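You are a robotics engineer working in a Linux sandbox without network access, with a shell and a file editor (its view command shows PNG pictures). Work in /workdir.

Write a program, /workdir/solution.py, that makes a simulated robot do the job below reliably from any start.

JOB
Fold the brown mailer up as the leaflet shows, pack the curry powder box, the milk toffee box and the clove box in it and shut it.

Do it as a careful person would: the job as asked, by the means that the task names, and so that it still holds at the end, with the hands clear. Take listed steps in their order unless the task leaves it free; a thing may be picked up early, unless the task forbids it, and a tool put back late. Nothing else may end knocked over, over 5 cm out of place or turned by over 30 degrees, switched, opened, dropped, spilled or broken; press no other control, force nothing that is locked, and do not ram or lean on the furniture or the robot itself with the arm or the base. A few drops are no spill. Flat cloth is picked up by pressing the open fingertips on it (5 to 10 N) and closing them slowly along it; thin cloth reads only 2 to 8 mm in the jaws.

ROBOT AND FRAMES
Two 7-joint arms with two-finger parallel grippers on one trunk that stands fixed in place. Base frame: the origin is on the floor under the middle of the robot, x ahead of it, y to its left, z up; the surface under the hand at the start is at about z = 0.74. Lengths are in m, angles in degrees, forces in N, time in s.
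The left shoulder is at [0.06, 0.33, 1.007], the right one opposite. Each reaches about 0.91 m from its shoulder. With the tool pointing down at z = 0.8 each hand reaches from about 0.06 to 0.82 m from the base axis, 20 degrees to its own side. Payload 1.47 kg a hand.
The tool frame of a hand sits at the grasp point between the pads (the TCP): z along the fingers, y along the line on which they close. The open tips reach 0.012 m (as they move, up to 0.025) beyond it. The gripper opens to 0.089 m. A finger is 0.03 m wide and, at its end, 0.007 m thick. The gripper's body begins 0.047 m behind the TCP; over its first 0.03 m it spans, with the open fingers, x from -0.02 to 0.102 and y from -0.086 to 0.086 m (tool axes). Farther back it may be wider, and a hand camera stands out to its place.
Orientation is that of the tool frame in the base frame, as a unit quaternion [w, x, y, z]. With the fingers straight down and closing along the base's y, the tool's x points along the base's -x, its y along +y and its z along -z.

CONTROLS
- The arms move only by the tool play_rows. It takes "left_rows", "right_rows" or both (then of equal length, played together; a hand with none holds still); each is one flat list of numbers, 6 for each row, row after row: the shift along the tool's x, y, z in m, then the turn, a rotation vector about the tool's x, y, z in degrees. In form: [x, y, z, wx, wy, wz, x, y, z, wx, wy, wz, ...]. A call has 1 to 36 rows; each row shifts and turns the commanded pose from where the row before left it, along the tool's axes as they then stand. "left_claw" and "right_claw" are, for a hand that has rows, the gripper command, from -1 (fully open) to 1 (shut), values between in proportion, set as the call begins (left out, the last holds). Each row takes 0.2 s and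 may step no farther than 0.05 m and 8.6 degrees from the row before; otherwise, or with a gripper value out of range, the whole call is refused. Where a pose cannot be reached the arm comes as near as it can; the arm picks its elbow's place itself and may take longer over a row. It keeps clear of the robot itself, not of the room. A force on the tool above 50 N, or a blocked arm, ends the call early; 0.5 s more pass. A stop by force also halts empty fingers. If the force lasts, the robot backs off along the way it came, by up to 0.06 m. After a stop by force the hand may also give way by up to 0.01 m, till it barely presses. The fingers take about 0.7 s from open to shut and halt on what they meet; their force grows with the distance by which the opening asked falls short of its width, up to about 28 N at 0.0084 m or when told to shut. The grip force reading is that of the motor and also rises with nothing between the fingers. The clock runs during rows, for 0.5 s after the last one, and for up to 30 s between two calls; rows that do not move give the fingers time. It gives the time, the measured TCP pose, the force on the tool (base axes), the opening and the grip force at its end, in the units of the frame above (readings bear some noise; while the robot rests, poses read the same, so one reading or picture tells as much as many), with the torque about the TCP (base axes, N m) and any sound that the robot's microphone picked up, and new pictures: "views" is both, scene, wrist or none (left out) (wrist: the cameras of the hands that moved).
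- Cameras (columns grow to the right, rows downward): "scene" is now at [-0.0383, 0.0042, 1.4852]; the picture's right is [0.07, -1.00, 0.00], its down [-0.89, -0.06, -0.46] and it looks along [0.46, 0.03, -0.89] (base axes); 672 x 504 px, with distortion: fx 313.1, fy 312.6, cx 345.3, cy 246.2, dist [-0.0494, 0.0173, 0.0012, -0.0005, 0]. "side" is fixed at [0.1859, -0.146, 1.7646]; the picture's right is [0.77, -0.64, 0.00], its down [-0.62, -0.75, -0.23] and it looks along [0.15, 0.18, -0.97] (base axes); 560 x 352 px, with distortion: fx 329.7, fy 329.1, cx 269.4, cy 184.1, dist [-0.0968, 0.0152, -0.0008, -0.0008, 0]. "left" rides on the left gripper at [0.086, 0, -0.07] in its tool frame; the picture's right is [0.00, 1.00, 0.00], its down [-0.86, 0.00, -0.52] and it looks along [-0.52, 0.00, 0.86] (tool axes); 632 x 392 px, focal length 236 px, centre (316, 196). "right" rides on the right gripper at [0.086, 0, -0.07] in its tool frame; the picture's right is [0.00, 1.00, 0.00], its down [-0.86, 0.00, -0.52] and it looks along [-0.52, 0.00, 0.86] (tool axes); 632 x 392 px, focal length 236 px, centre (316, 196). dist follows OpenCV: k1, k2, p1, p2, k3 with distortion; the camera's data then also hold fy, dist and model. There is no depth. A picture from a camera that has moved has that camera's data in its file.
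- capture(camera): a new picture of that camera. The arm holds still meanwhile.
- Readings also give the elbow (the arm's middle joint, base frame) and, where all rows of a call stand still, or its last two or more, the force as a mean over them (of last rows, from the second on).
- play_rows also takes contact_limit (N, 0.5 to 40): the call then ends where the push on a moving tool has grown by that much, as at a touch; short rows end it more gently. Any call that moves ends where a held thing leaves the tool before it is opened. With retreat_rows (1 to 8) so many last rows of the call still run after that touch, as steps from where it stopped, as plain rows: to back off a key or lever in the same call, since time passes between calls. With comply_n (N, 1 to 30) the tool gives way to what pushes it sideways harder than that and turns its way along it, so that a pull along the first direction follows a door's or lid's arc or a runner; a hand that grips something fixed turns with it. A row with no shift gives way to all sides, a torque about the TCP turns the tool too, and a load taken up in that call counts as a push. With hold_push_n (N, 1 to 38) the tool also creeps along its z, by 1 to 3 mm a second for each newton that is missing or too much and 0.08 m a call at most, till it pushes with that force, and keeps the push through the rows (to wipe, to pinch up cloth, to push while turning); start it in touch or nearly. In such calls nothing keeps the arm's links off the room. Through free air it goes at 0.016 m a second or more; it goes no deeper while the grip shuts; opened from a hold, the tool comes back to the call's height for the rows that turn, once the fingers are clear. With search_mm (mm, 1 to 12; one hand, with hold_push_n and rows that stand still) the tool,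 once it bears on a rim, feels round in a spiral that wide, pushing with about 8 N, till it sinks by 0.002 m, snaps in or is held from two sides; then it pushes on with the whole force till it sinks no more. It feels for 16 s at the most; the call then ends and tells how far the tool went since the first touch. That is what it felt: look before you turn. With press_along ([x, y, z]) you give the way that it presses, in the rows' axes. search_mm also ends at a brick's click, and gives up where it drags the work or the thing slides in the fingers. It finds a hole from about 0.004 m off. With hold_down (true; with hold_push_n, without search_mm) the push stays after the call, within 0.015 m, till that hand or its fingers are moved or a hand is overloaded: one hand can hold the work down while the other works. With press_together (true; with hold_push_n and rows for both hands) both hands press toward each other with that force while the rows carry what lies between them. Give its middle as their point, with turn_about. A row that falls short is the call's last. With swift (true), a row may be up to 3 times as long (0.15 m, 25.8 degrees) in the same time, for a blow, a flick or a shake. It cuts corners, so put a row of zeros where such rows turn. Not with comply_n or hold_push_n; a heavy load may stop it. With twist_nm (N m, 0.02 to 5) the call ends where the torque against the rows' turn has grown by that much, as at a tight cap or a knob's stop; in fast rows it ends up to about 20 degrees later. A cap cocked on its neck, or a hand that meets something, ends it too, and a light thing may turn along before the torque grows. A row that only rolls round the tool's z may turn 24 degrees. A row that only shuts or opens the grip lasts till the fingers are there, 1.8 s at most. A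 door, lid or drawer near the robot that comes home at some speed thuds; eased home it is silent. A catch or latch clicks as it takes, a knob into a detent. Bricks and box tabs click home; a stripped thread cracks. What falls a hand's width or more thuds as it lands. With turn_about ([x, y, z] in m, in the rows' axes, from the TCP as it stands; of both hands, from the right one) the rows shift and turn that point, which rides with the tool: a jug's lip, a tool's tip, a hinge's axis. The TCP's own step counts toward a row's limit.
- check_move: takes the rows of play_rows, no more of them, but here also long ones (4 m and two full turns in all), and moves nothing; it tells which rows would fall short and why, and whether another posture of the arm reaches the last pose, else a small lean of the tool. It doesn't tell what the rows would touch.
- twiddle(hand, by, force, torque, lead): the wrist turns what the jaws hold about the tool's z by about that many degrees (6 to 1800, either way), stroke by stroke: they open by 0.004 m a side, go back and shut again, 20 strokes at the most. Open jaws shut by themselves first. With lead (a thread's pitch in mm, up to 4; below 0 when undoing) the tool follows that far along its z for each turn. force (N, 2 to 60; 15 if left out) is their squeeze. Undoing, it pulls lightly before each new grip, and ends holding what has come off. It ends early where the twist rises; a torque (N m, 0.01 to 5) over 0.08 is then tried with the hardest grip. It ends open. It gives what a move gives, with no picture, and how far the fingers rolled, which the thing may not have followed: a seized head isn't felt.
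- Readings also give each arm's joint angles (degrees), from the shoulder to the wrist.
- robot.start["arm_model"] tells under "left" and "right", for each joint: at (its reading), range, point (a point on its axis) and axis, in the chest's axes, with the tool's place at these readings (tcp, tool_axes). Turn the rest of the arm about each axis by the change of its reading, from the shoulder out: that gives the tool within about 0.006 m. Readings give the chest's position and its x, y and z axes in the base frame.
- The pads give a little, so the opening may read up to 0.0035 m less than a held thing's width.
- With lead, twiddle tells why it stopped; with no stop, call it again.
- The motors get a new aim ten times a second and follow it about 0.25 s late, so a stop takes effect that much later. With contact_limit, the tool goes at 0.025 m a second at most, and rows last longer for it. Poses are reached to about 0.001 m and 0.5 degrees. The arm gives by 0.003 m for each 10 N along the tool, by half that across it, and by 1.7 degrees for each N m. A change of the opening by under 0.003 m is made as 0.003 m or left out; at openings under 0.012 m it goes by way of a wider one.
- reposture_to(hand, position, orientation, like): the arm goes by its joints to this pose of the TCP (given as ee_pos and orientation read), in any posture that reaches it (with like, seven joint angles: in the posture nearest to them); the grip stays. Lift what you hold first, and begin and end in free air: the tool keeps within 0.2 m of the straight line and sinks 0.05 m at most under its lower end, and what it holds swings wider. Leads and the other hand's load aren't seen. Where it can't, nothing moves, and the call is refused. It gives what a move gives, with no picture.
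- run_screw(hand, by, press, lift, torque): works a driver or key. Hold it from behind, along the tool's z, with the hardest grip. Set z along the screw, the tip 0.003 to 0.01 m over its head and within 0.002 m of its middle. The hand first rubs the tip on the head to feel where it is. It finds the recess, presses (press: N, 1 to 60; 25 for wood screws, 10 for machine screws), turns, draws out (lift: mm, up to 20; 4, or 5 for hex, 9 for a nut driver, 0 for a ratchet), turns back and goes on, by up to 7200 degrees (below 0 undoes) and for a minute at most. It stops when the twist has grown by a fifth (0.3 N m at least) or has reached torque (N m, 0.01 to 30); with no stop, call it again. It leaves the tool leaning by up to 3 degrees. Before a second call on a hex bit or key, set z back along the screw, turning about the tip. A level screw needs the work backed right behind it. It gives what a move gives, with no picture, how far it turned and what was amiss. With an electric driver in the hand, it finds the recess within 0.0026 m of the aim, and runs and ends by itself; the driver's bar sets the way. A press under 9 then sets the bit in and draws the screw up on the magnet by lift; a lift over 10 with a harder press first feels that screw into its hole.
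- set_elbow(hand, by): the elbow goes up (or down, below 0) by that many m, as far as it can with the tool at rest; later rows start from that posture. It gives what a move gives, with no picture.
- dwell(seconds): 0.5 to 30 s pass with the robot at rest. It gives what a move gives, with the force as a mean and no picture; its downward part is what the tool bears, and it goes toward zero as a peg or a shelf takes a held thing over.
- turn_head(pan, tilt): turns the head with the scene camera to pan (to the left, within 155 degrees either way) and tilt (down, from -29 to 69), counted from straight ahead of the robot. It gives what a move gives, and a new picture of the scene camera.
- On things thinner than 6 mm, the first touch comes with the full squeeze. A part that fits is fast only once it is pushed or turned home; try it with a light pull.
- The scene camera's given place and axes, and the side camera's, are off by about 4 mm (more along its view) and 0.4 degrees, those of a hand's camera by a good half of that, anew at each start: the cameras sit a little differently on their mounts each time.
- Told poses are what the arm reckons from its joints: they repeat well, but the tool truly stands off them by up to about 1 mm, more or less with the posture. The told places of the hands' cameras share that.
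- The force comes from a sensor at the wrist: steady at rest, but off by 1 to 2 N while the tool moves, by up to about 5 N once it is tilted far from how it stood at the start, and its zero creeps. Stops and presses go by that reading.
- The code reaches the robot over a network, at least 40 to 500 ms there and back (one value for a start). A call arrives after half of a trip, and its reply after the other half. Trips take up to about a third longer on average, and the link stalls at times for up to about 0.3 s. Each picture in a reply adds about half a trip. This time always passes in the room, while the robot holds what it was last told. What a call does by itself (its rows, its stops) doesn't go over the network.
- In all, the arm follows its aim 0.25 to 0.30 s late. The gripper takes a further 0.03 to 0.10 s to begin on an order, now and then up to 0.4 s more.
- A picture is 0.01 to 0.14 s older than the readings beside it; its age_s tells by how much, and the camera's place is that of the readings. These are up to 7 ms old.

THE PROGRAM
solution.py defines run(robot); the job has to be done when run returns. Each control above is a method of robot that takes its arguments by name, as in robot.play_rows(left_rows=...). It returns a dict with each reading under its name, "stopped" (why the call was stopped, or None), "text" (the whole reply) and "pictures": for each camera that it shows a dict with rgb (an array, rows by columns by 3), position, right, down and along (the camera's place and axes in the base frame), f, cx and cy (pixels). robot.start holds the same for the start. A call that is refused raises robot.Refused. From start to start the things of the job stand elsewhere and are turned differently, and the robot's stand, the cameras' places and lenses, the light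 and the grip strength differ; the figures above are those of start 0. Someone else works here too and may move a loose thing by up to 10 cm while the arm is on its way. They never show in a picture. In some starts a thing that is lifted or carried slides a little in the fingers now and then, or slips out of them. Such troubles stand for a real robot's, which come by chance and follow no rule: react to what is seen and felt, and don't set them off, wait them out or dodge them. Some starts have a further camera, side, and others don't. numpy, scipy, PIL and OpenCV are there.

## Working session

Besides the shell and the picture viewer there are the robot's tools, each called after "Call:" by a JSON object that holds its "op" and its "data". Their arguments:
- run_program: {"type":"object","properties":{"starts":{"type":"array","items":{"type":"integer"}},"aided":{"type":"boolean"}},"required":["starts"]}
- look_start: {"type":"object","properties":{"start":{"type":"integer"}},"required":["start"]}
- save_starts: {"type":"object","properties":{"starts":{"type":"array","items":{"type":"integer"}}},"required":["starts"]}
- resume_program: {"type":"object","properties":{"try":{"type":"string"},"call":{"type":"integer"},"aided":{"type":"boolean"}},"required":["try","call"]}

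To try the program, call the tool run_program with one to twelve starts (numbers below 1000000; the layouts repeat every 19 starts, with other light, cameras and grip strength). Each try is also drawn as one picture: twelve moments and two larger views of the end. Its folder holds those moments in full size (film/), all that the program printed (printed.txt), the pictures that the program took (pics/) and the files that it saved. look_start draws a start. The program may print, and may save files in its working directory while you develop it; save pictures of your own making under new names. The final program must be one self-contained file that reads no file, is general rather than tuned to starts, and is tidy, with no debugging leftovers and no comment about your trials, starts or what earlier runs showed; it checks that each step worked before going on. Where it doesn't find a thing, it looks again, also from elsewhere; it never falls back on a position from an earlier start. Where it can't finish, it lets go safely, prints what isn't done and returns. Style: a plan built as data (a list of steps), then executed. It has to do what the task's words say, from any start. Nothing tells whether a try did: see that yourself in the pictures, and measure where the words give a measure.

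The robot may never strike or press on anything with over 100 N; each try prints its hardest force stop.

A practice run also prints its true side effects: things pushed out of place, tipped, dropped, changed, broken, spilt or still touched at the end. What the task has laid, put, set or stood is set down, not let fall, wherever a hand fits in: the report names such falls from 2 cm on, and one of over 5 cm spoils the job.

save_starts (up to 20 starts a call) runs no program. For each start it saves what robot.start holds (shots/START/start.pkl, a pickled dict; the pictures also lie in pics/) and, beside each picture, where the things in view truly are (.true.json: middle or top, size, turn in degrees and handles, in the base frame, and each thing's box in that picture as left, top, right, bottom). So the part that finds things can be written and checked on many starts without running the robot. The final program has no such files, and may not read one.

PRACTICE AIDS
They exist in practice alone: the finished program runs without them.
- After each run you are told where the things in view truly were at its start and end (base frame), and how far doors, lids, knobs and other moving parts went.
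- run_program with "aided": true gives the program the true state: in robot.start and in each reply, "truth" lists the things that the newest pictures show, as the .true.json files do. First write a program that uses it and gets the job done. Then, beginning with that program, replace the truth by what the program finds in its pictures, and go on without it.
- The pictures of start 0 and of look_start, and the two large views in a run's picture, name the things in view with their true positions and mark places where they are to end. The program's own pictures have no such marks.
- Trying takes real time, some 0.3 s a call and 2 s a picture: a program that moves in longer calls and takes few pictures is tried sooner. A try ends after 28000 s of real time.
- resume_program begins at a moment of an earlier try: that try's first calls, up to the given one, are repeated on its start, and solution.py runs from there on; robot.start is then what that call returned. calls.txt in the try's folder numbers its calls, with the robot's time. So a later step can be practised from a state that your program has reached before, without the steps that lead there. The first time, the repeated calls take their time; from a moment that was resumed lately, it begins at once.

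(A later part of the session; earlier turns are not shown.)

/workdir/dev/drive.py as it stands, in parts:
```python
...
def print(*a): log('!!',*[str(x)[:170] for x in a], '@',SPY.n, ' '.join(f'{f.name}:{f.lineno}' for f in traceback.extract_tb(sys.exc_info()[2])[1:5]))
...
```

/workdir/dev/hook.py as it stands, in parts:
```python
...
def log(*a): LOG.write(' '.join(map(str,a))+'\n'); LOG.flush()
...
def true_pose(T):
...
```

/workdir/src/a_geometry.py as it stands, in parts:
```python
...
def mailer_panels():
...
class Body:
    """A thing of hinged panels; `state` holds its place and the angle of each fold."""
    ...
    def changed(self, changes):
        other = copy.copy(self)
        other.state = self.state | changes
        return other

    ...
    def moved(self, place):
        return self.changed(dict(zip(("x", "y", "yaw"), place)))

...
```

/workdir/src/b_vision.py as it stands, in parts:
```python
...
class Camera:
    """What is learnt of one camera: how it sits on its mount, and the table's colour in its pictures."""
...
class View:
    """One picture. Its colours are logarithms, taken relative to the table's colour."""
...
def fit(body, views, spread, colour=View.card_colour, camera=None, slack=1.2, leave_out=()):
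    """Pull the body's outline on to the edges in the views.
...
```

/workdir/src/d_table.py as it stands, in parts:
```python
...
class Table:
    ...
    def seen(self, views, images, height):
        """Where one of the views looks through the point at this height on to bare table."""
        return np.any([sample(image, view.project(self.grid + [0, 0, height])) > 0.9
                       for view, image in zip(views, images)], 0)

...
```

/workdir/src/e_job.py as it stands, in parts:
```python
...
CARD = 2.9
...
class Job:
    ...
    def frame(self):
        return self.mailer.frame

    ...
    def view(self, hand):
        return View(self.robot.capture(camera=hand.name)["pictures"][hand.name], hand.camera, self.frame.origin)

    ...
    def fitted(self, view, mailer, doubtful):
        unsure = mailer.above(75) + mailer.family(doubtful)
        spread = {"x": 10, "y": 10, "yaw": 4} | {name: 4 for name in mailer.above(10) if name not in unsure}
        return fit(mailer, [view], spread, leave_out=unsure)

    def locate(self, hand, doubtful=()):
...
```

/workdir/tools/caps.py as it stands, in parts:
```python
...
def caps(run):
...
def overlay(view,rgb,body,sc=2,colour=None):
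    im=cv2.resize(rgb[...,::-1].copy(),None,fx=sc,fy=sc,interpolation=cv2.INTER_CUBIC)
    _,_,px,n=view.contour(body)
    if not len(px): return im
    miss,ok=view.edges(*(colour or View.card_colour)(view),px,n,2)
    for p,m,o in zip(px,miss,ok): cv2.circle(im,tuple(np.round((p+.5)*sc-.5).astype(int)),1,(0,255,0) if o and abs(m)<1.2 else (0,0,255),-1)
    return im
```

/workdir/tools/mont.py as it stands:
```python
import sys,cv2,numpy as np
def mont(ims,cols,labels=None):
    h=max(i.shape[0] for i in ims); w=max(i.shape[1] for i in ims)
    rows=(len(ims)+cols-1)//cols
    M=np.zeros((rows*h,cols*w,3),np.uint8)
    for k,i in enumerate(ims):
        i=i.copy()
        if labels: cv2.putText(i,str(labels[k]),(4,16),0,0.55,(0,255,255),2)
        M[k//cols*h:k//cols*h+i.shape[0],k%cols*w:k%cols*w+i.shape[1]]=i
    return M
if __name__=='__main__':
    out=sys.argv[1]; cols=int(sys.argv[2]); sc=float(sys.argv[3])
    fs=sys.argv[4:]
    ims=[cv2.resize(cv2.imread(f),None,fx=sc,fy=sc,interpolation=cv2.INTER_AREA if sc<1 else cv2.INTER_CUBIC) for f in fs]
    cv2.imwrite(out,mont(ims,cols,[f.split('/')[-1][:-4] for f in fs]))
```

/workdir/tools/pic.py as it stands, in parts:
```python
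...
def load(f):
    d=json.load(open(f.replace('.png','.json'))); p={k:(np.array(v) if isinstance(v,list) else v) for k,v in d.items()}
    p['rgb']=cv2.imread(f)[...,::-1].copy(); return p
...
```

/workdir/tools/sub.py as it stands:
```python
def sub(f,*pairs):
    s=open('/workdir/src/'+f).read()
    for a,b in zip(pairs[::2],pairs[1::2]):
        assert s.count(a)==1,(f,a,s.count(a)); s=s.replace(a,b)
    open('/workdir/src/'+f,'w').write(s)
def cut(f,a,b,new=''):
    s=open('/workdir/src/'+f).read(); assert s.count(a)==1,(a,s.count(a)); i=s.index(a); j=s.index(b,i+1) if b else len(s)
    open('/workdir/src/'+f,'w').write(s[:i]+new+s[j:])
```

Call:
{"op": "run_program", "data": {"starts": [217,1014,1008,1017,14], "aided": true}}

```text
start 217: the program ran to its end; ended at 140 s after 64 calls; force stops 0; side effects: none; picture: runs/094_start217/film.png
truly, at the start (base frame, m): brown mailer middle [0.331, 0.185, 0.741], turned -84.0 degrees; curry powder box middle [0.589, -0.056, 0.75], turned -118.0 degrees; brown mailer inside top [0.335, 0.186, 0.743], turned -84.0 degrees; milk toffee box middle [0.368, -0.068, 0.749], turned -158.0 degrees; clove box middle [0.468, -0.082, 0.749], turned 108.0 degrees; brown mailer left lid wing middle [0.493, 0.309, 0.741], turned to 0.0 degrees (shut 90.0, open 0.0); brown mailer left back ear middle [0.405, 0.31, 0.741], turned to 0.0 degrees (shut 90.0, open 0.0); brown mailer lid middle [0.503, 0.202, 0.741], turned to -0.0 degrees (shut 90.0, open 0.0); press spindle middle [0.545, 0.555, 0.789], turned 0.0 degrees; brown mailer tuck flap middle [0.584, 0.21, 0.741], turned to -0.0 degrees (shut 90.0, open 0.0); brown mailer back wall middle [0.418, 0.194, 0.741], turned to -0.0 degrees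 (shut 90.0, open 0.0); brown mailer left outer wall middle [0.319, 0.311, 0.741], turned to -0.0 degrees (shut 90.0, open 0.0); brown mailer left wall top middle [0.316, 0.345, 0.741], turned to 0.0 degrees (shut 90.0, open 0.0); spindle holder middle [0.545, 0.555, 0.766], turned -90.0 degrees; brown mailer left inner wall middle [0.312, 0.378, 0.741], turned to 0.0 degrees (shut 90.0, open 0.0); wing nut middle [0.425, 0.565, 0.752], turned -70.0 degrees
truly, at the end (base frame, m): brown mailer middle [0.336, 0.183, 0.742], turned -82.0 degrees; curry powder box middle [0.589, -0.056, 0.75], turned -118.0 degrees; brown mailer inside top [0.34, 0.184, 0.743], turned -82.0 degrees; milk toffee box middle [0.369, -0.07, 0.749], turned -160.0 degrees; clove box middle [0.468, -0.082, 0.749], turned 108.0 degrees; brown mailer right front ear middle [0.291, 0.059, 0.77], turned to -6.3 degrees (shut 90.0, open 0.0); brown mailer left front ear middle [0.259, 0.291, 0.77], turned to -6.3 degrees (shut 90.0, open 0.0); brown mailer left wall top middle [0.315, 0.342, 0.742], turned to -0.0 degrees (shut 90.0, open 0.0); brown mailer left outer wall middle [0.319, 0.309, 0.742], turned to 0.1 degrees (shut 90.0, open 0.0); brown mailer right wall top middle [0.358, 0.024, 0.742], turned to 0.0 degrees (shut 90.0, open 0.0); brown mailer right outer wall middle [0.354, 0.058, 0.742], turned to 0.1 degrees (shut 90.0, open 0.0); brown mailer left inner wall middle [0.31, 0.375, 0.742], turned to -0.0 degrees (shut 90.0, open 0.0); brown mailer right inner wall middle [0.363, -0.008, 0.742], turned to 0.0 degrees (shut 90.0, open 0.0); brown mailer front wall middle [0.277, 0.175, 0.772], turned to 83.8 degrees (shut 90.0, open 0.0); brown mailer left back ear middle [0.405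, 0.311, 0.742], turned to 0.1 degrees (shut 90.0, open 0.0); brown mailer right back ear middle [0.437, 0.079, 0.742], turned to 0.0 degrees (shut 90.0, open 0.0)
truly, parts that move: brown mailer left lid wing turns from 90 (shut) to 0 (open) degrees: 0 at the start, 0 to 0 on the way, 0 at the end; brown mailer left back ear turns from 90 (shut) to 0 (open) degrees: 0 at the start, 0 to 0.1 on the way, 0.1 at the end; brown mailer lid turns from 90 (shut) to 0 (open) degrees: -0 at the start, -0.1 to -0 on the way, -0 at the end; brown mailer tuck flap turns from 90 (shut) to 0 (open) degrees: -0 at the start, -0 to -0 on the way, -0 at the end; brown mailer back wall turns from 90 (shut) to 0 (open) degrees: -0 at the start, -0 to 4.1 on the way, 0 at the end; brown mailer left outer wall turns from 90 (shut) to 0 (open) degrees: -0 at the start, -0 to 0.8 on the way, 0.1 at the end; brown mailer left wall top turns from 90 (shut) to 0 (open) degrees: 0 at the start, 0 to 0 on the way, -0 at the end; brown mailer left inner wall turns from 90 (shut) to 0 (open) degrees: 0 at the start, 0 to 0 on the way, -0 at the end

start 1014: the program ran to its end; ended at 164 s after 63 calls; force stops 0; side effects: none; picture: runs/094_start1014/film.png
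truly, at the start (base frame, m): brown mailer middle [0.323, 0.091, 0.741], turned -88.0 degrees; curry powder box middle [0.294, -0.197, 0.75], turned -86.0 degrees; brown mailer inside top [0.327, 0.092, 0.743], turned -88.0 degrees; milk toffee box middle [0.381, -0.247, 0.749], turned 159.0 degrees; clove box middle [0.592, -0.242, 0.749], turned 134.0 degrees; cup lid middle [0.535, -0.422, 0.746], turned 90.0 degrees; cup lid middle [0.617, -0.4, 0.746], turned 90.0 degrees; cup lid middle [0.531, -0.504, 0.746], turned 90.0 degrees; brown mailer back wall middle [0.41, 0.095, 0.741], turned to -0.0 degrees (shut 90.0, open 0.0); brown mailer right back ear middle [0.413, -0.023, 0.741], turned to 0.0 degrees (shut 90.0, open 0.0); brown mailer right outer wall middle [0.328, -0.035, 0.741], turned to -0.0 degrees (shut 90.0, open 0.0); brown mailer lid middle [0.495, 0.098, 0.741], turned to -0.0 degrees (shut 90.0, open 0.0); brown mailer right lid wing middle [0.5, -0.009, 0.741], turned to 0.0 degrees (shut 90.0, open 0.0); brown mailer right wall top middle [0.329, -0.069, 0.741], turned to 0.0 degrees (shut 90.0, open 0.0); brown mailer front wall middle [0.236, 0.088, 0.741], turned to -0.0 degrees (shut 90.0, open 0.0); brown mailer left back ear middle [0.404, 0.212, 0.741], turned to 0.0 degrees (shut 90.0, open 0.0)
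truly, at the end (base frame, m): brown mailer middle [0.328, 0.088, 0.742], turned -85.0 degrees; curry powder box middle [0.294, -0.197, 0.75], turned -86.0 degrees; brown mailer inside top [0.332, 0.089, 0.743], turned -85.0 degrees; milk toffee box middle [0.381, -0.247, 0.749], turned 159.0 degrees; clove box middle [0.592, -0.242, 0.749], turned 134.0 degrees; brown mailer right front ear middle [0.275, -0.034, 0.77], turned to -7.3 degrees (shut 90.0, open 0.0); brown mailer left front ear middle [0.257, 0.2, 0.77], turned to -7.3 degrees (shut 90.0, open 0.0); brown mailer left wall top middle [0.315, 0.248, 0.742], turned to -0.0 degrees (shut 90.0, open 0.0); brown mailer left outer wall middle [0.318, 0.214, 0.742], turned to 0.1 degrees (shut 90.0, open 0.0); brown mailer right wall top middle [0.341, -0.072, 0.742], turned to -0.0 degrees (shut 90.0, open 0.0); brown mailer right outer wall middle [0.338, -0.038, 0.742], turned to 0.0 degrees (shut 90.0, open 0.0); brown mailer left inner wall middle [0.313, 0.281, 0.742], turned to -0.0 degrees (shut 90.0, open 0.0); brown mailer right inner wall middle [0.344, -0.105, 0.742], turned to -0.0 degrees (shut 90.0, open 0.0); brown mailer front wall middle [0.269, 0.083, 0.772], turned to 84.3 degrees (shut 90.0, open 0.0); brown mailer left back ear middle [0.404, 0.212, 0.742], turned to 0.1 degrees (shut 90.0, open 0.0); brown mailer right back ear middle [0.423, -0.022, 0.742], turned to 0.0 degrees (shut 90.0, open 0.0)
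truly, parts that move: brown mailer back wall turns from 90 (shut) to 0 (open) degrees: -0 at the start, -0 to 4.2 on the way, 0 at the end; brown mailer right back ear turns from 90 (shut) to 0 (open) degrees: 0 at the start, 0 to 0 on the way, 0 at the end; brown mailer right outer wall turns from 90 (shut) to 0 (open) degrees: -0 at the start, -0 to 0.5 on the way, 0 at the end; brown mailer lid turns from 90 (shut) to 0 (open) degrees: -0 at the start, -0.1 to -0 on the way, -0 at the end; brown mailer right lid wing turns from 90 (shut) to 0 (open) degrees: 0 at the start, 0 to 0 on the way, 0 at the end; brown mailer right wall top turns from 90 (shut) to 0 (open) degrees: 0 at the start, 0 to 0 on the way, -0 at the end; brown mailer front wall turns from 90 (shut) to 0 (open) degrees: -0 at the start, -0.1 to 143.3 on the way, 84.3 at the end; brown mailer left back ear turns from 90 (shut) to 0 (open) degrees: 0 at the start, 0 to 0.1 on the way, 0.1 at the end

start 1008: the program ran to its end; ended at 164 s after 65 calls; force stops 0; side effects: none; picture: runs/094_start1008/film.png
truly, at the start (base frame, m): brown mailer middle [0.395, 0.163, 0.741], turned -125.0 degrees; curry powder box middle [0.577, -0.196, 0.75], turned -175.0 degrees; brown mailer inside top [0.398, 0.161, 0.743], turned -125.0 degrees; milk toffee box middle [0.464, -0.135, 0.749], turned 69.0 degrees; clove box middle [0.366, -0.2, 0.749], turned 35.0 degrees; brown mailer left back ear middle [0.532, 0.211, 0.741], turned to 0.0 degrees (shut 90.0, open 0.0); brown mailer left lid wing middle [0.598, 0.153, 0.741], turned to 0.0 degrees (shut 90.0, open 0.0); brown mailer left wall top middle [0.486, 0.295, 0.741], turned to 0.0 degrees (shut 90.0, open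 0.0); brown mailer left inner wall middle [0.505, 0.322, 0.741], turned to 0.0 degrees (shut 90.0, open 0.0); brown mailer left outer wall middle [0.467, 0.267, 0.741], turned to -0.0 degrees (shut 90.0, open 0.0); leaflet middle [0.757, 0.044, 0.873], turned -93.0 degrees; brown mailer back wall middle [0.467, 0.113, 0.741], turned to -0.0 degrees (shut 90.0, open 0.0); brown mailer lid middle [0.537, 0.065, 0.741], turned to -0.0 degrees (shut 90.0, open 0.0); press spindle middle [0.495, 0.455, 0.789], turned 0.0 degrees; brown mailer tuck flap middle [0.604, 0.019, 0.741], turned to -0.0 degrees (shut 90.0, open 0.0); brown mailer left front ear middle [0.391, 0.308, 0.741], turned to -0.0 degrees (shut 90.0, open 0.0)
truly, at the end (base frame, m): brown mailer middle [0.398, 0.16, 0.742], turned -123.0 degrees; curry powder box middle [0.577, -0.196, 0.75], turned -175.0 degrees; brown mailer inside top [0.401, 0.158, 0.743], turned -123.0 degrees; milk toffee box middle [0.464, -0.135, 0.749], turned 69.0 degrees; clove box middle [0.366, -0.2, 0.749], turned 35.0 degrees; brown mailer right front ear middle [0.282, 0.096, 0.77], turned to -6.5 degrees (shut 90.0, open 0.0); brown mailer left front ear middle [0.41, 0.292, 0.77], turned to -6.5 degrees (shut 90.0, open 0.0); press spindle middle [0.495, 0.455, 0.789], turned 0.0 degrees; brown mailer left wall top middle [0.486, 0.294, 0.742], turned to -0.0 degrees (shut 90.0, open 0.0); brown mailer left outer wall middle [0.467, 0.266, 0.742], turned to 0.1 degrees (shut 90.0, open 0.0); brown mailer right wall top middle [0.31, 0.026, 0.742], turned to -0.0 degrees (shut 90.0, open 0.0); brown mailer right outer wall middle [0.329, 0.054, 0.742], turned to 0.0 degrees (shut 90.0, open 0.0); brown mailer left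 inner wall middle [0.504, 0.322, 0.742], turned to -0.0 degrees (shut 90.0, open 0.0); brown mailer right inner wall middle [0.292, -0.002, 0.742], turned to -0.0 degrees (shut 90.0, open 0.0); brown mailer front wall middle [0.348, 0.193, 0.772], turned to 84.0 degrees (shut 90.0, open 0.0); brown mailer left back ear middle [0.534, 0.212, 0.742], turned to 0.1 degrees (shut 90.0, open 0.0)
truly, parts that move: brown mailer left back ear turns from 90 (shut) to 0 (open) degrees: 0 at the start, 0 to 0.1 on the way, 0.1 at the end; brown mailer left lid wing turns from 90 (shut) to 0 (open) degrees: 0 at the start, 0 to 0 on the way, 0 at the end; brown mailer left wall top turns from 90 (shut) to 0 (open) degrees: 0 at the start, 0 to 0 on the way, -0 at the end; brown mailer left inner wall turns from 90 (shut) to 0 (open) degrees: 0 at the start, 0 to 0 on the way, -0 at the end; brown mailer left outer wall turns from 90 (shut) to 0 (open) degrees: -0 at the start, -0 to 0.7 on the way, 0.1 at the end; brown mailer back wall turns from 90 (shut) to 0 (open) degrees: -0 at the start, -0 to 4 on the way, 0 at the end; brown mailer lid turns from 90 (shut) to 0 (open) degrees: -0 at the start, -0.1 to -0 on the way, -0 at the end; brown mailer tuck flap turns from 90 (shut) to 0 (open) degrees: -0 at the start, -0 to -0 on the way, 0 at the end

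start 1017: the program ran to its end; ended at 164 s after 70 calls; force stops 0; side effects: none; picture: runs/094_start1017/film.png
truly, at the start (base frame, m): brown mailer middle [0.397, 0.142, 0.741], turned -60.0 degrees; curry powder box middle [0.383, -0.155, 0.75], turned 84.0 degrees; brown mailer inside top [0.4, 0.144, 0.743], turned -60.0 degrees; milk toffee box middle [0.517, -0.117, 0.749], turned 173.0 degrees; clove box middle [0.527, -0.213, 0.749], turned -154.0 degrees; brown mailer lid middle [0.546, 0.228, 0.741], turned to -0.0 degrees (shut 90.0, open 0.0); brown mailer back wall middle [0.473, 0.186, 0.741], turned to -0.0 degrees (shut 90.0, open 0.0); brown mailer right lid wing middle [0.6, 0.136, 0.741], turned to 0.0 degrees (shut 90.0, open 0.0); brown mailer tuck flap middle [0.617, 0.269, 0.741], turned to -0.0 degrees (shut 90.0, open 0.0); brown mailer right back ear middle [0.53, 0.083, 0.741], turned to 0.0 degrees (shut 90.0, open 0.0); brown mailer left lid wing middle [0.493, 0.321, 0.741], turned to 0.0 degrees (shut 90.0, open 0.0); brown mailer left back ear middle [0.413, 0.287, 0.741], turned to 0.0 degrees (shut 90.0, open 0.0); brown mailer right outer wall middle [0.46, 0.033, 0.741], turned to -0.0 degrees (shut 90.0, open 0.0); press spindle middle [0.545, 0.455, 0.789], turned 0.0 degrees; brown mailer right wall top middle [0.477, 0.003, 0.741], turned to 0.0 degrees (shut 90.0, open 0.0); brown mailer left outer wall middle [0.334, 0.252, 0.741], turned to -0.0 degrees (shut 90.0, open 0.0)
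truly, at the end (base frame, m): brown mailer middle [0.401, 0.142, 0.741], turned -58.0 degrees; curry powder box middle [0.383, -0.155, 0.75], turned 84.0 degrees; brown mailer inside top [0.405, 0.144, 0.743], turned -58.0 degrees; milk toffee box middle [0.517, -0.117, 0.749], turned 173.0 degrees; clove box middle [0.527, -0.213, 0.749], turned -154.0 degrees; brown mailer right front ear middle [0.409, 0.009, 0.77], turned to -8.8 degrees (shut 90.0, open 0.0); brown mailer left front ear middle [0.286, 0.208, 0.77], turned to -8.8 degrees (shut 90.0, open 0.0); brown mailer left wall top middle [0.317, 0.278, 0.742], turned to -0.0 degrees (shut 90.0, open 0.0); brown mailer right wall top middle [0.486, 0.005, 0.742], turned to -0.0 degrees (shut 90.0, open 0.0); brown mailer left outer wall middle [0.335, 0.249, 0.742], turned to 0.1 degrees (shut 90.0, open 0.0); brown mailer right outer wall middle [0.468, 0.034, 0.742], turned to 0.0 degrees (shut 90.0, open 0.0); brown mailer left inner wall middle [0.299, 0.306, 0.742], turned to -0.0 degrees (shut 90.0, open 0.0); brown mailer right inner wall middle [0.503, -0.023, 0.742], turned to -0.0 degrees (shut 90.0, open 0.0); brown mailer front wall middle [0.351, 0.111, 0.772], turned to 84.6 degrees (shut 90.0, open 0.0); brown mailer left back ear middle [0.412, 0.287, 0.742], turned to 0.1 degrees (shut 90.0, open 0.0); brown mailer right back ear middle [0.536, 0.087, 0.742], turned to 0.0 degrees (shut 90.0, open 0.0)
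truly, parts that move: brown mailer lid turns from 90 (shut) to 0 (open) degrees: -0 at the start, -0.1 to -0 on the way, -0 at the end; brown mailer back wall turns from 90 (shut) to 0 (open) degrees: -0 at the start, -0 to 5.6 on the way, 0 at the end; brown mailer right lid wing turns from 90 (shut) to 0 (open) degrees: 0 at the start, 0 to 0 on the way, 0 at the end; brown mailer tuck flap turns from 90 (shut) to 0 (open) degrees: -0 at the start, -0 to -0 on the way, -0 at the end; brown mailer right back ear turns from 90 (shut) to 0 (open) degrees: 0 at the start, 0 to 0 on the way, 0 at the end; brown mailer left lid wing turns from 90 (shut) to 0 (open) degrees: 0 at the start, 0 to 0 on the way, 0 at the end; brown mailer left back ear turns from 90 (shut) to 0 (open) degrees: 0 at the start, 0 to 0.1 on the way, 0.1 at the end; brown mailer right outer wall turns from 90 (shut) to 0 (open) degrees: -0 at the start, -0 to 0.7 on the way, 0 at the end

start 14: the program ran to its end; ended at 145 s after 68 calls; force stops 0; side effects: none; picture: runs/094_start14/film.png
truly, at the start (base frame, m): brown mailer middle [0.416, 0.275, 0.741], turned -85.0 degrees; curry powder box middle [0.339, -0.041, 0.75], turned 134.0 degrees; brown mailer inside top [0.42, 0.275, 0.743], turned -85.0 degrees; milk toffee box middle [0.583, 0.002, 0.749], turned 22.0 degrees; clove box middle [0.463, -0.034, 0.749], turned -103.0 degrees; brown mailer left outer wall middle [0.406, 0.401, 0.741], turned to -0.0 degrees (shut 90.0, open 0.0); brown mailer back wall middle [0.503, 0.282, 0.741], turned to -0.0 degrees (shut 90.0, open 0.0); brown mailer left back ear middle [0.492, 0.399, 0.741], turned to 0.0 degrees (shut 90.0, open 0.0); brown mailer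 front wall middle [0.329, 0.268, 0.741], turned to 0.0 degrees (shut 90.0, open 0.0); brown mailer left wall top middle [0.403, 0.435, 0.741], turned to 0.0 degrees (shut 90.0, open 0.0); brown mailer left front ear middle [0.321, 0.385, 0.741], turned to -0.0 degrees (shut 90.0, open 0.0); brown mailer left inner wall middle [0.401, 0.468, 0.741], turned to 0.0 degrees (shut 90.0, open 0.0); brown mailer right inner wall middle [0.431, 0.082, 0.741], turned to 0.0 degrees (shut 90.0, open 0.0); brown mailer lid middle [0.588, 0.289, 0.741], turned to -0.0 degrees (shut 90.0, open 0.0); brown mailer left lid wing middle [0.58, 0.395, 0.741], turned to 0.0 degrees (shut 90.0, open 0.0); brown mailer right outer wall middle [0.426, 0.149, 0.741], turned to -0.0 degrees (shut 90.0, open 0.0)
truly, at the end (base frame, m): brown mailer middle [0.42, 0.273, 0.742], turned -83.0 degrees; curry powder box middle [0.339, -0.041, 0.75], turned 134.0 degrees; brown mailer inside top [0.424, 0.273, 0.743], turned -83.0 degrees; milk toffee box middle [0.583, 0.002, 0.749], turned 22.0 degrees; clove box middle [0.463, -0.034, 0.749], turned -103.0 degrees; brown mailer right front ear middle [0.374, 0.148, 0.77], turned to -1.1 degrees (shut 90.0, open 0.0); brown mailer left front ear middle [0.345, 0.381, 0.77], turned to -1.1 degrees (shut 90.0, open 0.0); brown mailer left wall top middle [0.399, 0.432, 0.742], turned to -0.0 degrees (shut 90.0, open 0.0); brown mailer right wall top middle [0.44, 0.113, 0.742], turned to 0.0 degrees (shut 90.0, open 0.0); brown mailer left outer wall middle [0.404, 0.398, 0.742], turned to 0.1 degrees (shut 90.0, open 0.0); brown mailer right outer wall middle [0.436, 0.147, 0.742], turned to 0.0 degrees (shut 90.0, open 0.0); brown mailer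 left inner wall middle [0.395, 0.465, 0.742], turned to -0.0 degrees (shut 90.0, open 0.0); brown mailer right inner wall middle [0.444, 0.08, 0.742], turned to -0.0 degrees (shut 90.0, open 0.0); brown mailer front wall middle [0.36, 0.265, 0.771], turned to 82.8 degrees (shut 90.0, open 0.0); brown mailer left back ear middle [0.49, 0.4, 0.742], turned to 0.1 degrees (shut 90.0, open 0.0); brown mailer right back ear middle [0.519, 0.167, 0.742], turned to 0.0 degrees (shut 90.0, open 0.0)
truly, parts that move: brown mailer left outer wall turns from 90 (shut) to 0 (open) degrees: -0 at the start, -0 to 0.8 on the way, 0.1 at the end; brown mailer back wall turns from 90 (shut) to 0 (open) degrees: -0 at the start, -0 to 4.4 on the way, 0.1 at the end; brown mailer left back ear turns from 90 (shut) to 0 (open) degrees: 0 at the start, 0 to 0.1 on the way, 0.1 at the end; brown mailer front wall turns from 90 (shut) to 0 (open) degrees: 0 at the start, 0 to 141.3 on the way, 82.8 at the end; brown mailer left wall top turns from 90 (shut) to 0 (open) degrees: 0 at the start, 0 to 0 on the way, -0 at the end; brown mailer left front ear turns from 90 (shut) to 0 (open) degrees: -0 at the start, -13.3 to -0 on the way, -1.1 at the end; brown mailer left inner wall turns from 90 (shut) to 0 (open) degrees: 0 at the start, 0 to 0 on the way, -0 at the end; brown mailer right inner wall turns from 90 (shut) to 0 (open) degrees: 0 at the start, 0 to 0 on the way, -0 at the end
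```

```bash
cd /workdir && for r in runs/094_*; do echo "--- $r"; grep -h "SEARCH\|REPOS\|ERR\|^!!\|>>\|STOP" $r/log.txt | cut -c1-150 | head -11; done; python3 tools/mont.py /tmp/m.png 3 0.6 $(for r in runs/094_*; do ls $r/pics/*scene.png | sed -n 2p; done)
```

```text
--- runs/094_start1008
   REPOSTURE left [  24.  -30.  -23.  123.  -11.   85. -175.] [  49.  -37.  -39.  122.  -22.   89. -164.]
   REPOSTURE right [  81.  -30.  -42.  117.  -19.   86. -136.] [ -62.   59.  127.  113.  -45.  106. -111.]
   SEARCH 0.95 [404. 172. -35.] [ 9.4  9.  -0.3]
   >> 8 l [396.2 160.2 -34.7] err [ 1.4 -2.9 -0.1] sup 0.93 [0.3 0.4 0.1] 
   REPOSTURE right [ -56.   48.  122.  110.  -40.   99. -110.] [ -29.  -26.   49.  112.   19.   85. -164.]
   >> 30 r [395.3 162.1 -34.7] err [-0.1 -0.8  0. ] sup 0.97 [0.2 0.2 0.1] 
   >> 40 r [395.5 162.  -34.8] err [ 0.1 -1.   0. ] sup 0.87 [0.2 0.2 0.1] 
   REPOSTURE left [ 28. -31. -34. 120. -16.  86. -35.] [  47.  -40.  -44.  120.  -26.   91. -170.]
   >> 65 r [397.8 159.1 -33.3] err [-0.3 -0.9 -0.2] sup 0.91 [0.3 0.3 0.1] F=84 lFE=-6 rFE=-6
--- runs/094_start1014
   REPOSTURE left [  24.  -29.  -23.  122.  -11.   85. -176.] [  49.  -37.  -39.  122.  -22.   89. -164.]
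   REPOSTURE right [-61. -51.  53. 114.  39.  99. 167.] [ -61.   59.  127.  113.  -45.  106. -111.]
   SEARCH 0.88 [324.  96.   0.] [ 1.  5. -2.]
   SEARCH 0.92 [324.  92.   4.] [1.3 0.7 1.8]
   >> 8 l [326.6  92.4   2.2] err [3.9 1.1 0. ] sup 0.58 [0.2 0.4 0.1] 
   REPOSTURE right [-59.  70. 138. 123. -44. 113. -97.] [ -12.  -40.   28.  127.   18.   90. -170.]
   >> 30 r [323.6  91.9   2.2] err [0.2 0.8 0.1] sup 0.96 [0.2 0.3 0.1] 
   >> 39 r [324.   91.6   2.2] err [0.4 0.6 0.1] sup 0.82 [0.2 0.3 0.1] 
   REPOSTURE left [  5. -42.  -8. 133.  -5.  89.  -1.] [  44.  -52.  -30.  131.  -23.   96. -158.]
   >> 63 r [328.6  88.8   4.6] err [ 0.3  0.4 -0.2] sup 0.92 [0.2 0.3 0.1] F=84 lFE=-7 rFE=-7
--- runs/094_start1017
   REPOSTURE left [  72.  -53.  -47.  120.  -36.   99. -148.] [  49.  -38.  -39.  122.  -22.   89. -163.]
   REPOSTURE right [  82.  -30.  -43.  117.  -20.   86. -136.] [ -62.   58.  127.  113.  -45.  106. -111.]
   SEARCH 0.92 [404. 136.  30.] [ 7. -6.  0.]
   >> 8 l [399.4 143.   30.1] err [2.4 1.  0.1] sup 0.86 [0.3 0.3 0.1] 
   REPOSTURE right [ -60.   50.  124.  111.  -40.   99. -112.] [ -28.  -27.   46.  114.   19.   85. -166.]
   >> 30 r [397.5 141.9  29.9] err [ 0.5 -0.1 -0. ] sup 0.99 [0.2 0.3 0.1] 
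   >> 39 r [397.6 141.8  30. ] err [ 0.6 -0.2 -0. ] sup 0.79 [0.2 0.3 0.1] 
   REPOSTURE right [  48.  -16.  -15.  114.   -4.   82. -176.] [ -28.  -26.   46.  114.   19.   86. -167.]
   REPOSTURE left [  4. -26. -13. 122.  -6.  84.  -8.] [  48.  -39.  -42.  120.  -25.   90. -168.]
   REPOSTURE right [ -31.  -28.   48.  114.   20.   86. -168.] [ -28.  -26.   47.  114.   19.   86. -166.]
   >> 70 r [401.6 141.8  31.7] err [ 0.4  0.1 -0.2] sup 0.96 [0.2 0.3 0.1] F=85 lFE=-9 rFE=-9
--- runs/094_start14
   REPOSTURE left [  72.  -52.  -47.  120.  -36.   99. -149.] [  49.  -37.  -39.  121.  -22.   89. -164.]
   REPOSTURE right [  19.  -20.    5.  118.    2.   82. -156.] [ -62.   59.  127.  113.  -45.  106. -111.]
   SEARCH 0.97 [424. 288.   5.] [ 8.  13.4  0.2]
   SEARCH 0.93 [412. 276.   5.] [-4.   1.4  0.2]
   >> 8 l [414.7 278.6   4.5] err [-1.3  3.9 -0.3] sup 0.65 [0.2 0.4 0.1] 
   REPOSTURE right [ -26.   47.  106.   92.  -46.  100. -104.] [ -15.    5.   60.   95.   -4.   83. -134.]
   >> 30 r [417.  274.5   4.3] err [ 1.2 -0.2 -0.4] sup 0.99 [0.1 0.2 0.1] 
   >> 39 r [417.2 274.    4.3] err [ 1.  -0.6 -0.4] sup 0.85 [0.2 0.3 0.1] 
   REPOSTURE right [ -12.    3.   57.   96.   -3.   82. -139.] [ -12.    4.   57.   95.   -3.   82. -135.]
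   REPOSTURE right [ -12.    4.   57.   95.   -3.   83. -134.] [ -12.    4.   57.   95.   -4.   83. -134.]
   >> 68 r [420.3 272.1   7. ] err [ 0.5 -0.7 -0.3] sup 0.99 [0.2 0.3 0.1] F=83 lFE=-1 rFE=-1
--- runs/094_start217
   REPOSTURE left [  82.   64. -132.  118.   44.  109.  126.] [  49.  -37.  -39.  122.  -22.   89. -163.]
   REPOSTURE right [  39.  -20.  -11.  118.   -4.   82. -151.] [ -62.   58.  127.  113.  -45.  106. -111.]
   SEARCH 0.84 [328. 188.   5.] [-3.5  2.7 -0.8]
   SEARCH 0.91 [332. 192.   5.] [ 0.6  6.6 -0.8]
   >> 8 l [332.1 192.3   5.9] err [0.7 6.8 0.1] sup 0.62 [0.2 0.4 0.1] 
   REPOSTURE right [   1.  -27.   32.  119.   14.   85. -152.] [ -21.  -36.   45.  118.   25.   89. -162.]
   >> 30 r [331.7 185.4   5.4] err [-0.4  0.5 -0.5] sup 0.95 [0.2 0.3 0.1] 
   >> 39 r [331.6 185.3   5.4] err [-0.6  0.5 -0.4] sup 0.80 [0.2 0.3 0.1] 
   REPOSTURE left [  1. -37. -18. 128. -11.  87. -13.] [  50.  -58.  -41.  125.  -35.  103. -164.]
   >> 64 r [335.8 184.1   7.6] err [-0.4  0.9 -0.4] sup 0.93 [0.2 0.4 0.1] F=84 lFE=-6 rFE=-6
```

View /tmp/m.png

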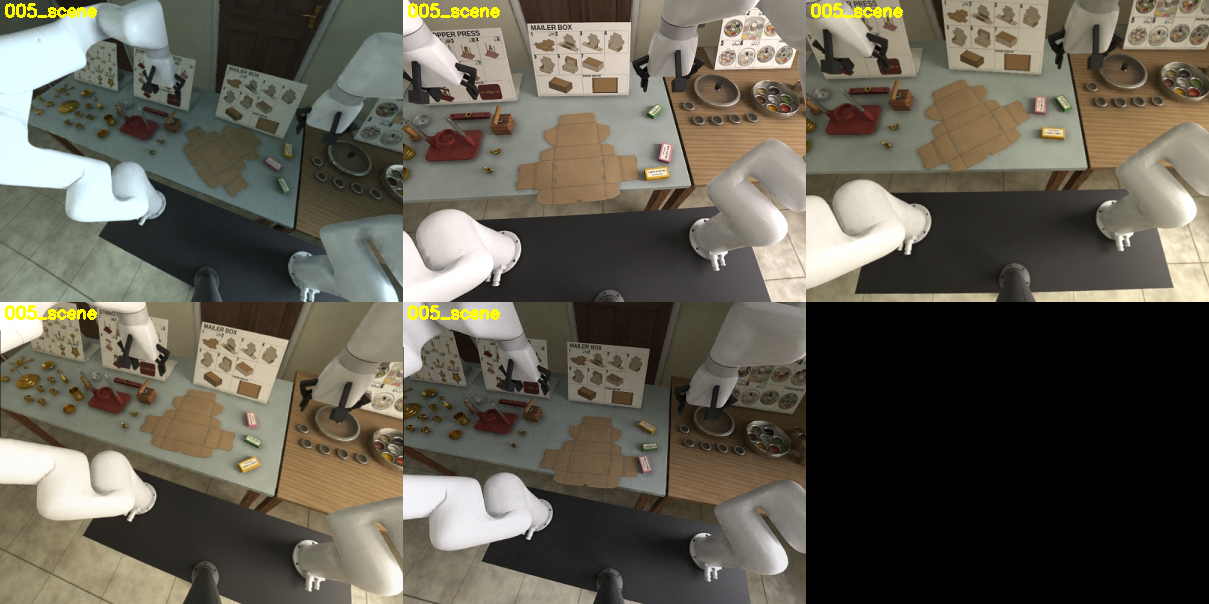

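```bash
cd /workdir && for r in runs/06[0-9]_* runs/07[1-9]_* runs/08[15]_* runs/09[12]_*; do [ -f $r/log.txt ] && head -1 $r/log.txt | grep -q "== 0" && echo "${r#runs/} $(grep -m1 '>>' $r/log.txt | cut -c1-100 | sed 's/.*err/err/')"; done | awk '{print}' | sort -t p -k2 | head -50 | cut -c1-70 | paste - - | column -t -s $'\t'
```

```text
bash: column: command not found
```

```bash
cd /workdir && cat tools/caps.py | head -30; ls runs/094_start217 | head -20
```

```text
import sys,pickle,glob,os; sys.path.insert(0,'tools')
from mont import mont
exec(''.join(open(f).read() for f in sorted(glob.glob('src/*.py'))))
H=open('dev/hook.py').read(); exec(H[H.index('SHORT='):H.index('class Spy')])
np.set_printoptions(suppress=True,precision=1,linewidth=200)
def caps(run):
    run=f'runs/{run}'; out=[]
    P=sorted(glob.glob(run+'/pics/*.png')); C=sorted(glob.glob(run+'/cap_*.pkl'))
    for cam in('left','right','scene'):
        p=[f for f in P if f.endswith(cam+'.png')]; c=[f for f in C if f.endswith(cam+'.pkl')]
        import json
        pos=[np.array(json.load(open(f[:-3]+'json'))['position']) for f in p]; k=0
        for g in c:
            d=pickle.load(open(g,'rb'))
            while k<len(p) and (np.linalg.norm(pos[k]-d['p']['position'])>.0005 or '/000_' in p[k]): k+=1
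            if k>=len(p): break
            d['p']['rgb']=cv2.imread(p[k])[...,::-1].copy(); d['cam']=cam; d['n']=int(g.split('cap_')[1][:3]); d['file']=p[k]; out.append(d); k+=1
    return sorted(out,key=lambda d:d['n'])
def rect(view,rgb,fr,u0,u1,v0,v1,s,z=2.9):
    U,V=np.meshgrid(np.arange(u1,u0,-s),np.arange(v1,v0,-s),indexing='ij')
    q=view.project(fr.to_base(np.stack([U,V,U*0+z],-1))).astype(np.float32)
    return cv2.remap(rgb[...,::-1].copy(),q[...,0],q[...,1],cv2.INTER_CUBIC)
def overlay(view,rgb,body,sc=2,colour=None):
    im=cv2.resize(rgb[...,::-1].copy(),None,fx=sc,fy=sc,interpolation=cv2.INTER_CUBIC)
    _,_,px,n=view.contour(body)
    if not len(px): return im
    miss,ok=view.edges(*(colour or View.card_colour)(view),px,n,2)
    for p,m,o in zip(px,miss,ok): cv2.circle(im,tuple(np.round((p+.5)*sc-.5).astype(int)),1,(0,255,0) if o and abs(m)<1.2 else (0,0,255),-1)
    return im
calls.txt
cap_004_scene.pkl
cap_008_left.pkl
cap_013_left.pkl
cap_015_left.pkl
cap_017_left.pkl
cap_020_right.pkl
cap_022_right.pkl
cap_024_right.pkl
cap_030_right.pkl
cap_039_right.pkl
cap_064_right.pkl
film
film.png
log.txt
pics
printed.txt
rows.pkl
solution.py
state_00.z
```

```bash
cd /workdir && for r in runs/06[0-9]_* runs/07[1-9]_* runs/08[15]_* runs/09[12]_*; do [ -f $r/log.txt ] && head -1 $r/log.txt | grep -q "== 0" && echo "$(grep -m1 '>>' $r/log.txt | sed 's/.*sup \([0-9.]*\).*/\1/')"; done | sort | tr '\n' ' '; python3 - <<'PY'
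exec(open('tools/caps.py').read())
ims=[]
for run in ('094_start217','094_start1014','094_start14'):
    c=[c for c in caps(run) if c['cam']=='left'][0]
    b=Body(mailer_panels(),CARD,740.).changed(c['state']); v=View(c['p'],Camera(),b.frame.origin)
    t=b.moved(true_pose(c['truth']))
    f=fit(t,[v],dict(x=10,y=10,yaw=4)); print(run,c['n'],c['p'].get('age_s'),b.place,t.place,f.body.place,round(f.support,2))
    ims.append(overlay(v,c['p']['rgb'],t,1))
cv2.imwrite('/tmp/m.png',mont(ims,2))
PY
```

```text
0.05 0.47 0.53 0.62 0.62 0.63 0.63 0.65 0.67 0.68 0.69 0.70 0.72 0.73 0.74 0.76 0.77 0.79 0.81 0.82 0.83 0.85 0.86 0.86 0.86 0.87 0.87 0.88 0.88 0.88 0.88 0.89 0.90 0.90 0.91 0.91 0.91 0.92 0.92 0.93 0.93 0.93 0.93 0.93 0.93 0.93 0.93 0.94 0.94 0.96 0.96 0.96 0.96 0.97 0.97 0.97 0.97 0.97 0.98 0.98 0.98 0.98 0.98 0.98 0.98 0.98 0.98 0.98 0.98 0.98 0.98 0.99 0.99 0.99 0.99 0.99 0.99 0.99 0.99 0.99 0.99 0.99 0.99 094_start217 8 0.033 [328. 188.   5.] [331.4 185.4   5.8] [332.1 192.3   5.9] 0.63
094_start1014 8 0.017 [324.  96.   0.] [322.7  91.3   2.2] [326.6  92.3   2.2] 0.58
094_start14 8 0.045 [424. 288.   5.] [416.  274.6   4.8] [414.7 278.6   4.5] 0.65
```

View /tmp/m.png

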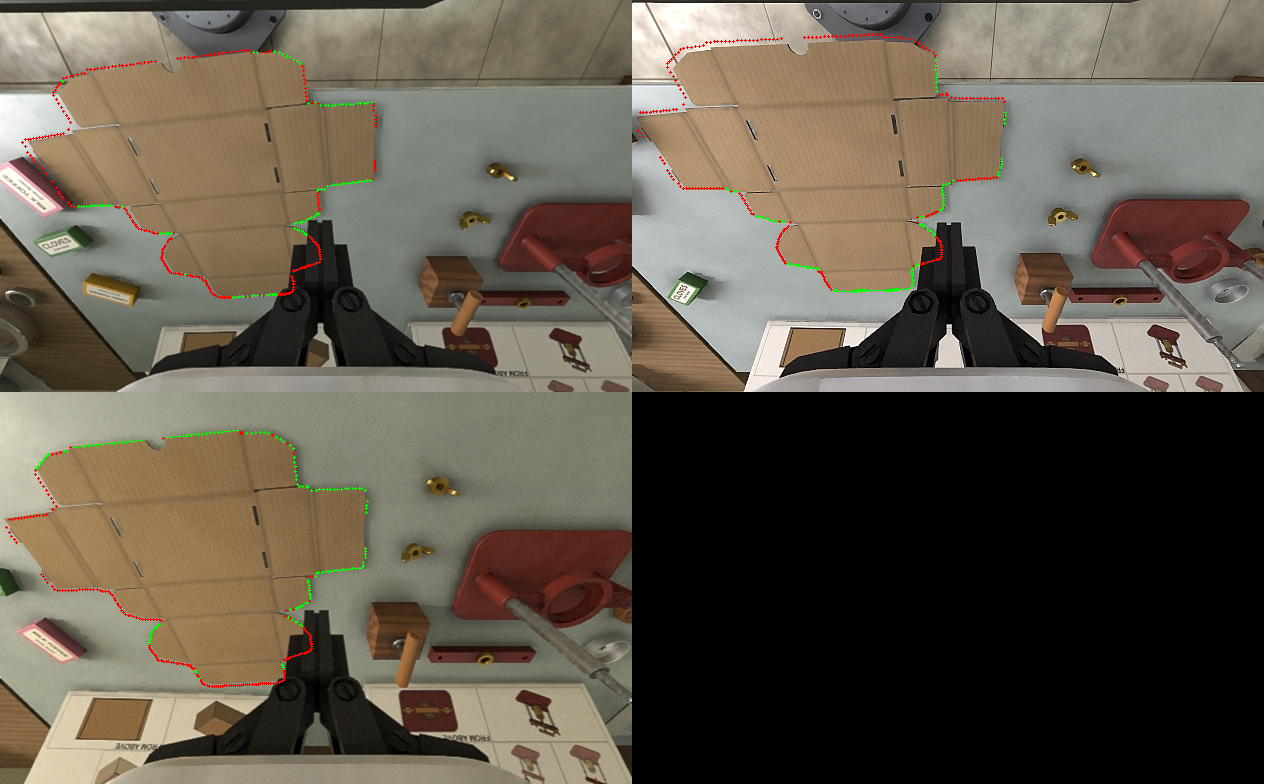

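```bash
cd /workdir && python3 - <<'PY'
exec(open('tools/caps.py').read())
import json
out=[]
for run in sorted(glob.glob('runs/06[0-9]_*')+glob.glob('runs/07[1-9]_*')+glob.glob('runs/08[15]_*')+glob.glob('runs/09[124]_*')):
    if not os.path.exists(run+'/log.txt') or not open(run+'/log.txt').readline().startswith('== 0'): continue
    C=sorted(glob.glob(run+'/cap_*_left.pkl')); P=[p for p in sorted(glob.glob(run+'/pics/*left.png')) if '/000_' not in p]
    if not C or not P: continue
    c=pickle.load(open(C[0],'rb')); c['p']['rgb']=cv2.imread(P[0])[...,::-1].copy()
    b=Body(mailer_panels(),CARD,740.).changed(c['state'])
    try: v=View(c['p'],Camera(),b.frame.origin); t=true_pose(c['truth'])
    except Exception as e: continue
    r=[]
    for slack in (1.2,2.4):
        f=fit(b,[v],dict(x=10,y=10,yaw=4),slack=slack); r+=[f.support,np.linalg.norm((f.body.place-t)[:2]),abs((f.body.place-t)[2])]
    out.append((r,run[5:]))
np.set_printoptions(precision=2)
for r,n in sorted(out)[:10]: print(n,np.array(r))
A=np.array([r for r,_ in sorted(out)[1:]]); print(len(A),np.median(A,0),A.min(0),A.max(0))
PY
```

```text
092_start217 [  0.   406.86 100.84   0.   406.86 100.84]
063_start28 [0.5  6.48 0.19 0.69 6.19 0.26]
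069_start149 [0.51 6.71 0.54 0.81 4.15 0.28]
094_start1014 [0.57 4.08 0.03 0.98 4.43 0.  ]
076_start130 [0.62 0.92 0.03 0.98 0.9  0.  ]
094_start217 [0.63 6.9  0.13 0.87 6.33 0.13]
069_start133 [0.63 2.73 0.13 0.95 3.04 0.12]
085_start204 [0.64 5.67 0.18 0.92 5.21 0.13]
091_start204 [0.64 5.67 0.18 0.92 5.21 0.13]
094_start14 [0.65 4.16 0.31 0.99 2.81 0.25]
87 [0.93 2.62 0.15 0.99 2.61 0.14] [0.5  0.55 0.   0.69 0.55 0.  ] [0.99 6.9  0.55 1.01 6.49 0.58]
```

```bash
cd /workdir && python3 - <<'PY'
exec(open('tools/sub.py').read())
sub('e_job.py','''        return fit(mailer, [view], spread, leave_out=unsure)
''','''        trued_up = view.camera.mount.any()
        return fit(mailer, [view], spread, slack=1.2 if trued_up else 2.4, leave_out=unsure)
''')
PY
timeout 550 python3 - <<'PY'
exec(open('tools/caps.py').read())
import json
out=[]; seen=set()
for run in sorted(glob.glob('runs/06[3-9]_*')+glob.glob('runs/07[1-9]_*')+glob.glob('runs/08[15]_*')+glob.glob('runs/09[124]_*'))[::-1]:
    if not os.path.exists(run+'/log.txt') or not open(run+'/log.txt').readline().startswith('== 0') or run[9:] in seen: continue
    seen.add(run[9:])
    for cam in ('left','right'):
        C=[pickle.load(open(f,'rb')) for f in sorted(glob.glob(run+f'/cap_*_{cam}.pkl'))[:7]]; P=[p for p in sorted(glob.glob(run+f'/pics/*{cam}.png')) if '/000_' not in p]
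        S=[(c,p) for c,p in zip(C,P) if 'survey' in c['who']][:3]
        if len(S)<3: continue
        camera=Camera(); b=Body(mailer_panels(),CARD,740.).changed(S[0][0]['state']); V=[]
        for c,p in S: c['p']['rgb']=cv2.imread(p)[...,::-1].copy(); V.append(View(c['p'],camera,b.frame.origin))
        f=fit(b,V,dict(x=20,y=20,yaw=5),camera=camera); out.append((round(f.support,2),run[5:],cam,np.round(camera.mount,1),f.body.place-true_pose(S[0][0]['truth'])))
out.sort(key=lambda r:r[0])
for r in out[:8]: print(*r)
print(len(out),np.percentile([r[0] for r in out],[5,50]),np.abs([r[3] for r in out]).max(0),np.abs([r[4] for r in out]).max(0))
PY
```

```text
0.84 091_start204 right [ 0.2 -3.4  5.6  0.1  0.1  0.1] [-0.6 -0.2 -0.5]
0.97 091_start209 left [-0.5 -2.3  0.3  0.  -0.2 -0.1] [-0.1  0.7 -0.2]
0.97 069_start133 right [ 0.4  0.   4.  -0.2  0.   0.1] [-0.3  0.2  0.1]
0.97 065_start27 left [ 1.1 -1.5  0.8 -0.1 -0.1 -0.1] [-0.2 -0.7 -0.2]
0.98 092_start219 right [-2.2 -0.4  2.9  0.   0.1  0.2] [ 0.5 -1.   0. ]
0.98 092_start216 left [-0.7  0.9 -0.4  0.1  0.1  0. ] [-0.2  1.  -0.1]
0.98 092_start216 right [ 1.7  0.9  2.6 -0.2 -0.  -0.1] [-0.3 -0.2 -0.1]
0.98 091_start209 right [ 0.5 -1.2  4.6 -0.2  0.1  0. ] [-1.7  2.7  0.1]
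120 [1. 1.] [3.6 3.4 8.1 0.4 0.3 0.3] [1.8 3.  0.6]
```

Call:
{"op": "save_starts", "data": {"starts": [1019,1020,1021,1022,1023,1024,1025,1026,1027,1028,1029,1030,1031,1032,1033,1034,1035,1036,1037,1038]}}

```text
shots/1019: start.pkl, pics/000_scene.true.json, pics/000_right.true.json, pics/000_left.true.json, pics/000_side.true.json
shots/1020: start.pkl, pics/000_scene.true.json, pics/000_right.true.json, pics/000_left.true.json, pics/000_side.true.json
shots/1021: start.pkl, pics/000_scene.true.json, pics/000_right.true.json, pics/000_left.true.json, pics/000_side.true.json
shots/1022: start.pkl, pics/000_scene.true.json, pics/000_right.true.json, pics/000_left.true.json, pics/000_side.true.json
shots/1023: start.pkl, pics/000_scene.true.json, pics/000_right.true.json, pics/000_left.true.json, pics/000_side.true.json
shots/1024: start.pkl, pics/000_scene.true.json, pics/000_right.true.json, pics/000_left.true.json, pics/000_side.true.json
shots/1025: start.pkl, pics/000_scene.true.json, pics/000_right.true.json, pics/000_left.true.json, pics/000_side.true.json
shots/1026: start.pkl, pics/000_scene.true.json, pics/000_right.true.json, pics/000_left.true.json, pics/000_side.true.json
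shots/1027: start.pkl, pics/000_scene.true.json, pics/000_right.true.json, pics/000_left.true.json, pics/000_side.true.json
shots/1028: start.pkl, pics/000_scene.true.json, pics/000_right.true.json, pics/000_left.true.json, pics/000_side.true.json
shots/1029: start.pkl, pics/000_scene.true.json, pics/000_right.true.json, pics/000_left.true.json, pics/000_side.true.json
shots/1030: start.pkl, pics/000_scene.true.json, pics/000_right.true.json, pics/000_left.true.json, pics/000_side.true.json
shots/1031: start.pkl, pics/000_scene.true.json, pics/000_right.true.json, pics/000_left.true.json, pics/000_side.true.json
shots/1032: start.pkl, pics/000_scene.true.json, pics/000_right.true.json, pics/000_left.true.json, pics/000_side.true.json
shots/1033: start.pkl, pics/000_scene.true.json, pics/000_right.true.json, pics/000_left.true.json, pics/000_side.true.json
shots/1034: start.pkl, pics/000_scene.true.json, pics/000_right.true.json, pics/000_left.true.json, pics/000_side.true.json
shots/1035: start.pkl, pics/000_scene.true.json, pics/000_right.true.json, pics/000_left.true.json, pics/000_side.true.json
shots/1036: start.pkl, pics/000_scene.true.json, pics/000_right.true.json, pics/000_left.true.json, pics/000_side.true.json
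shots/1037: start.pkl, pics/000_scene.true.json, pics/000_right.true.json, pics/000_left.true.json, pics/000_side.true.json
shots/1038: start.pkl, pics/000_scene.true.json, pics/000_right.true.json, pics/000_left.true.json, pics/000_side.true.json
```

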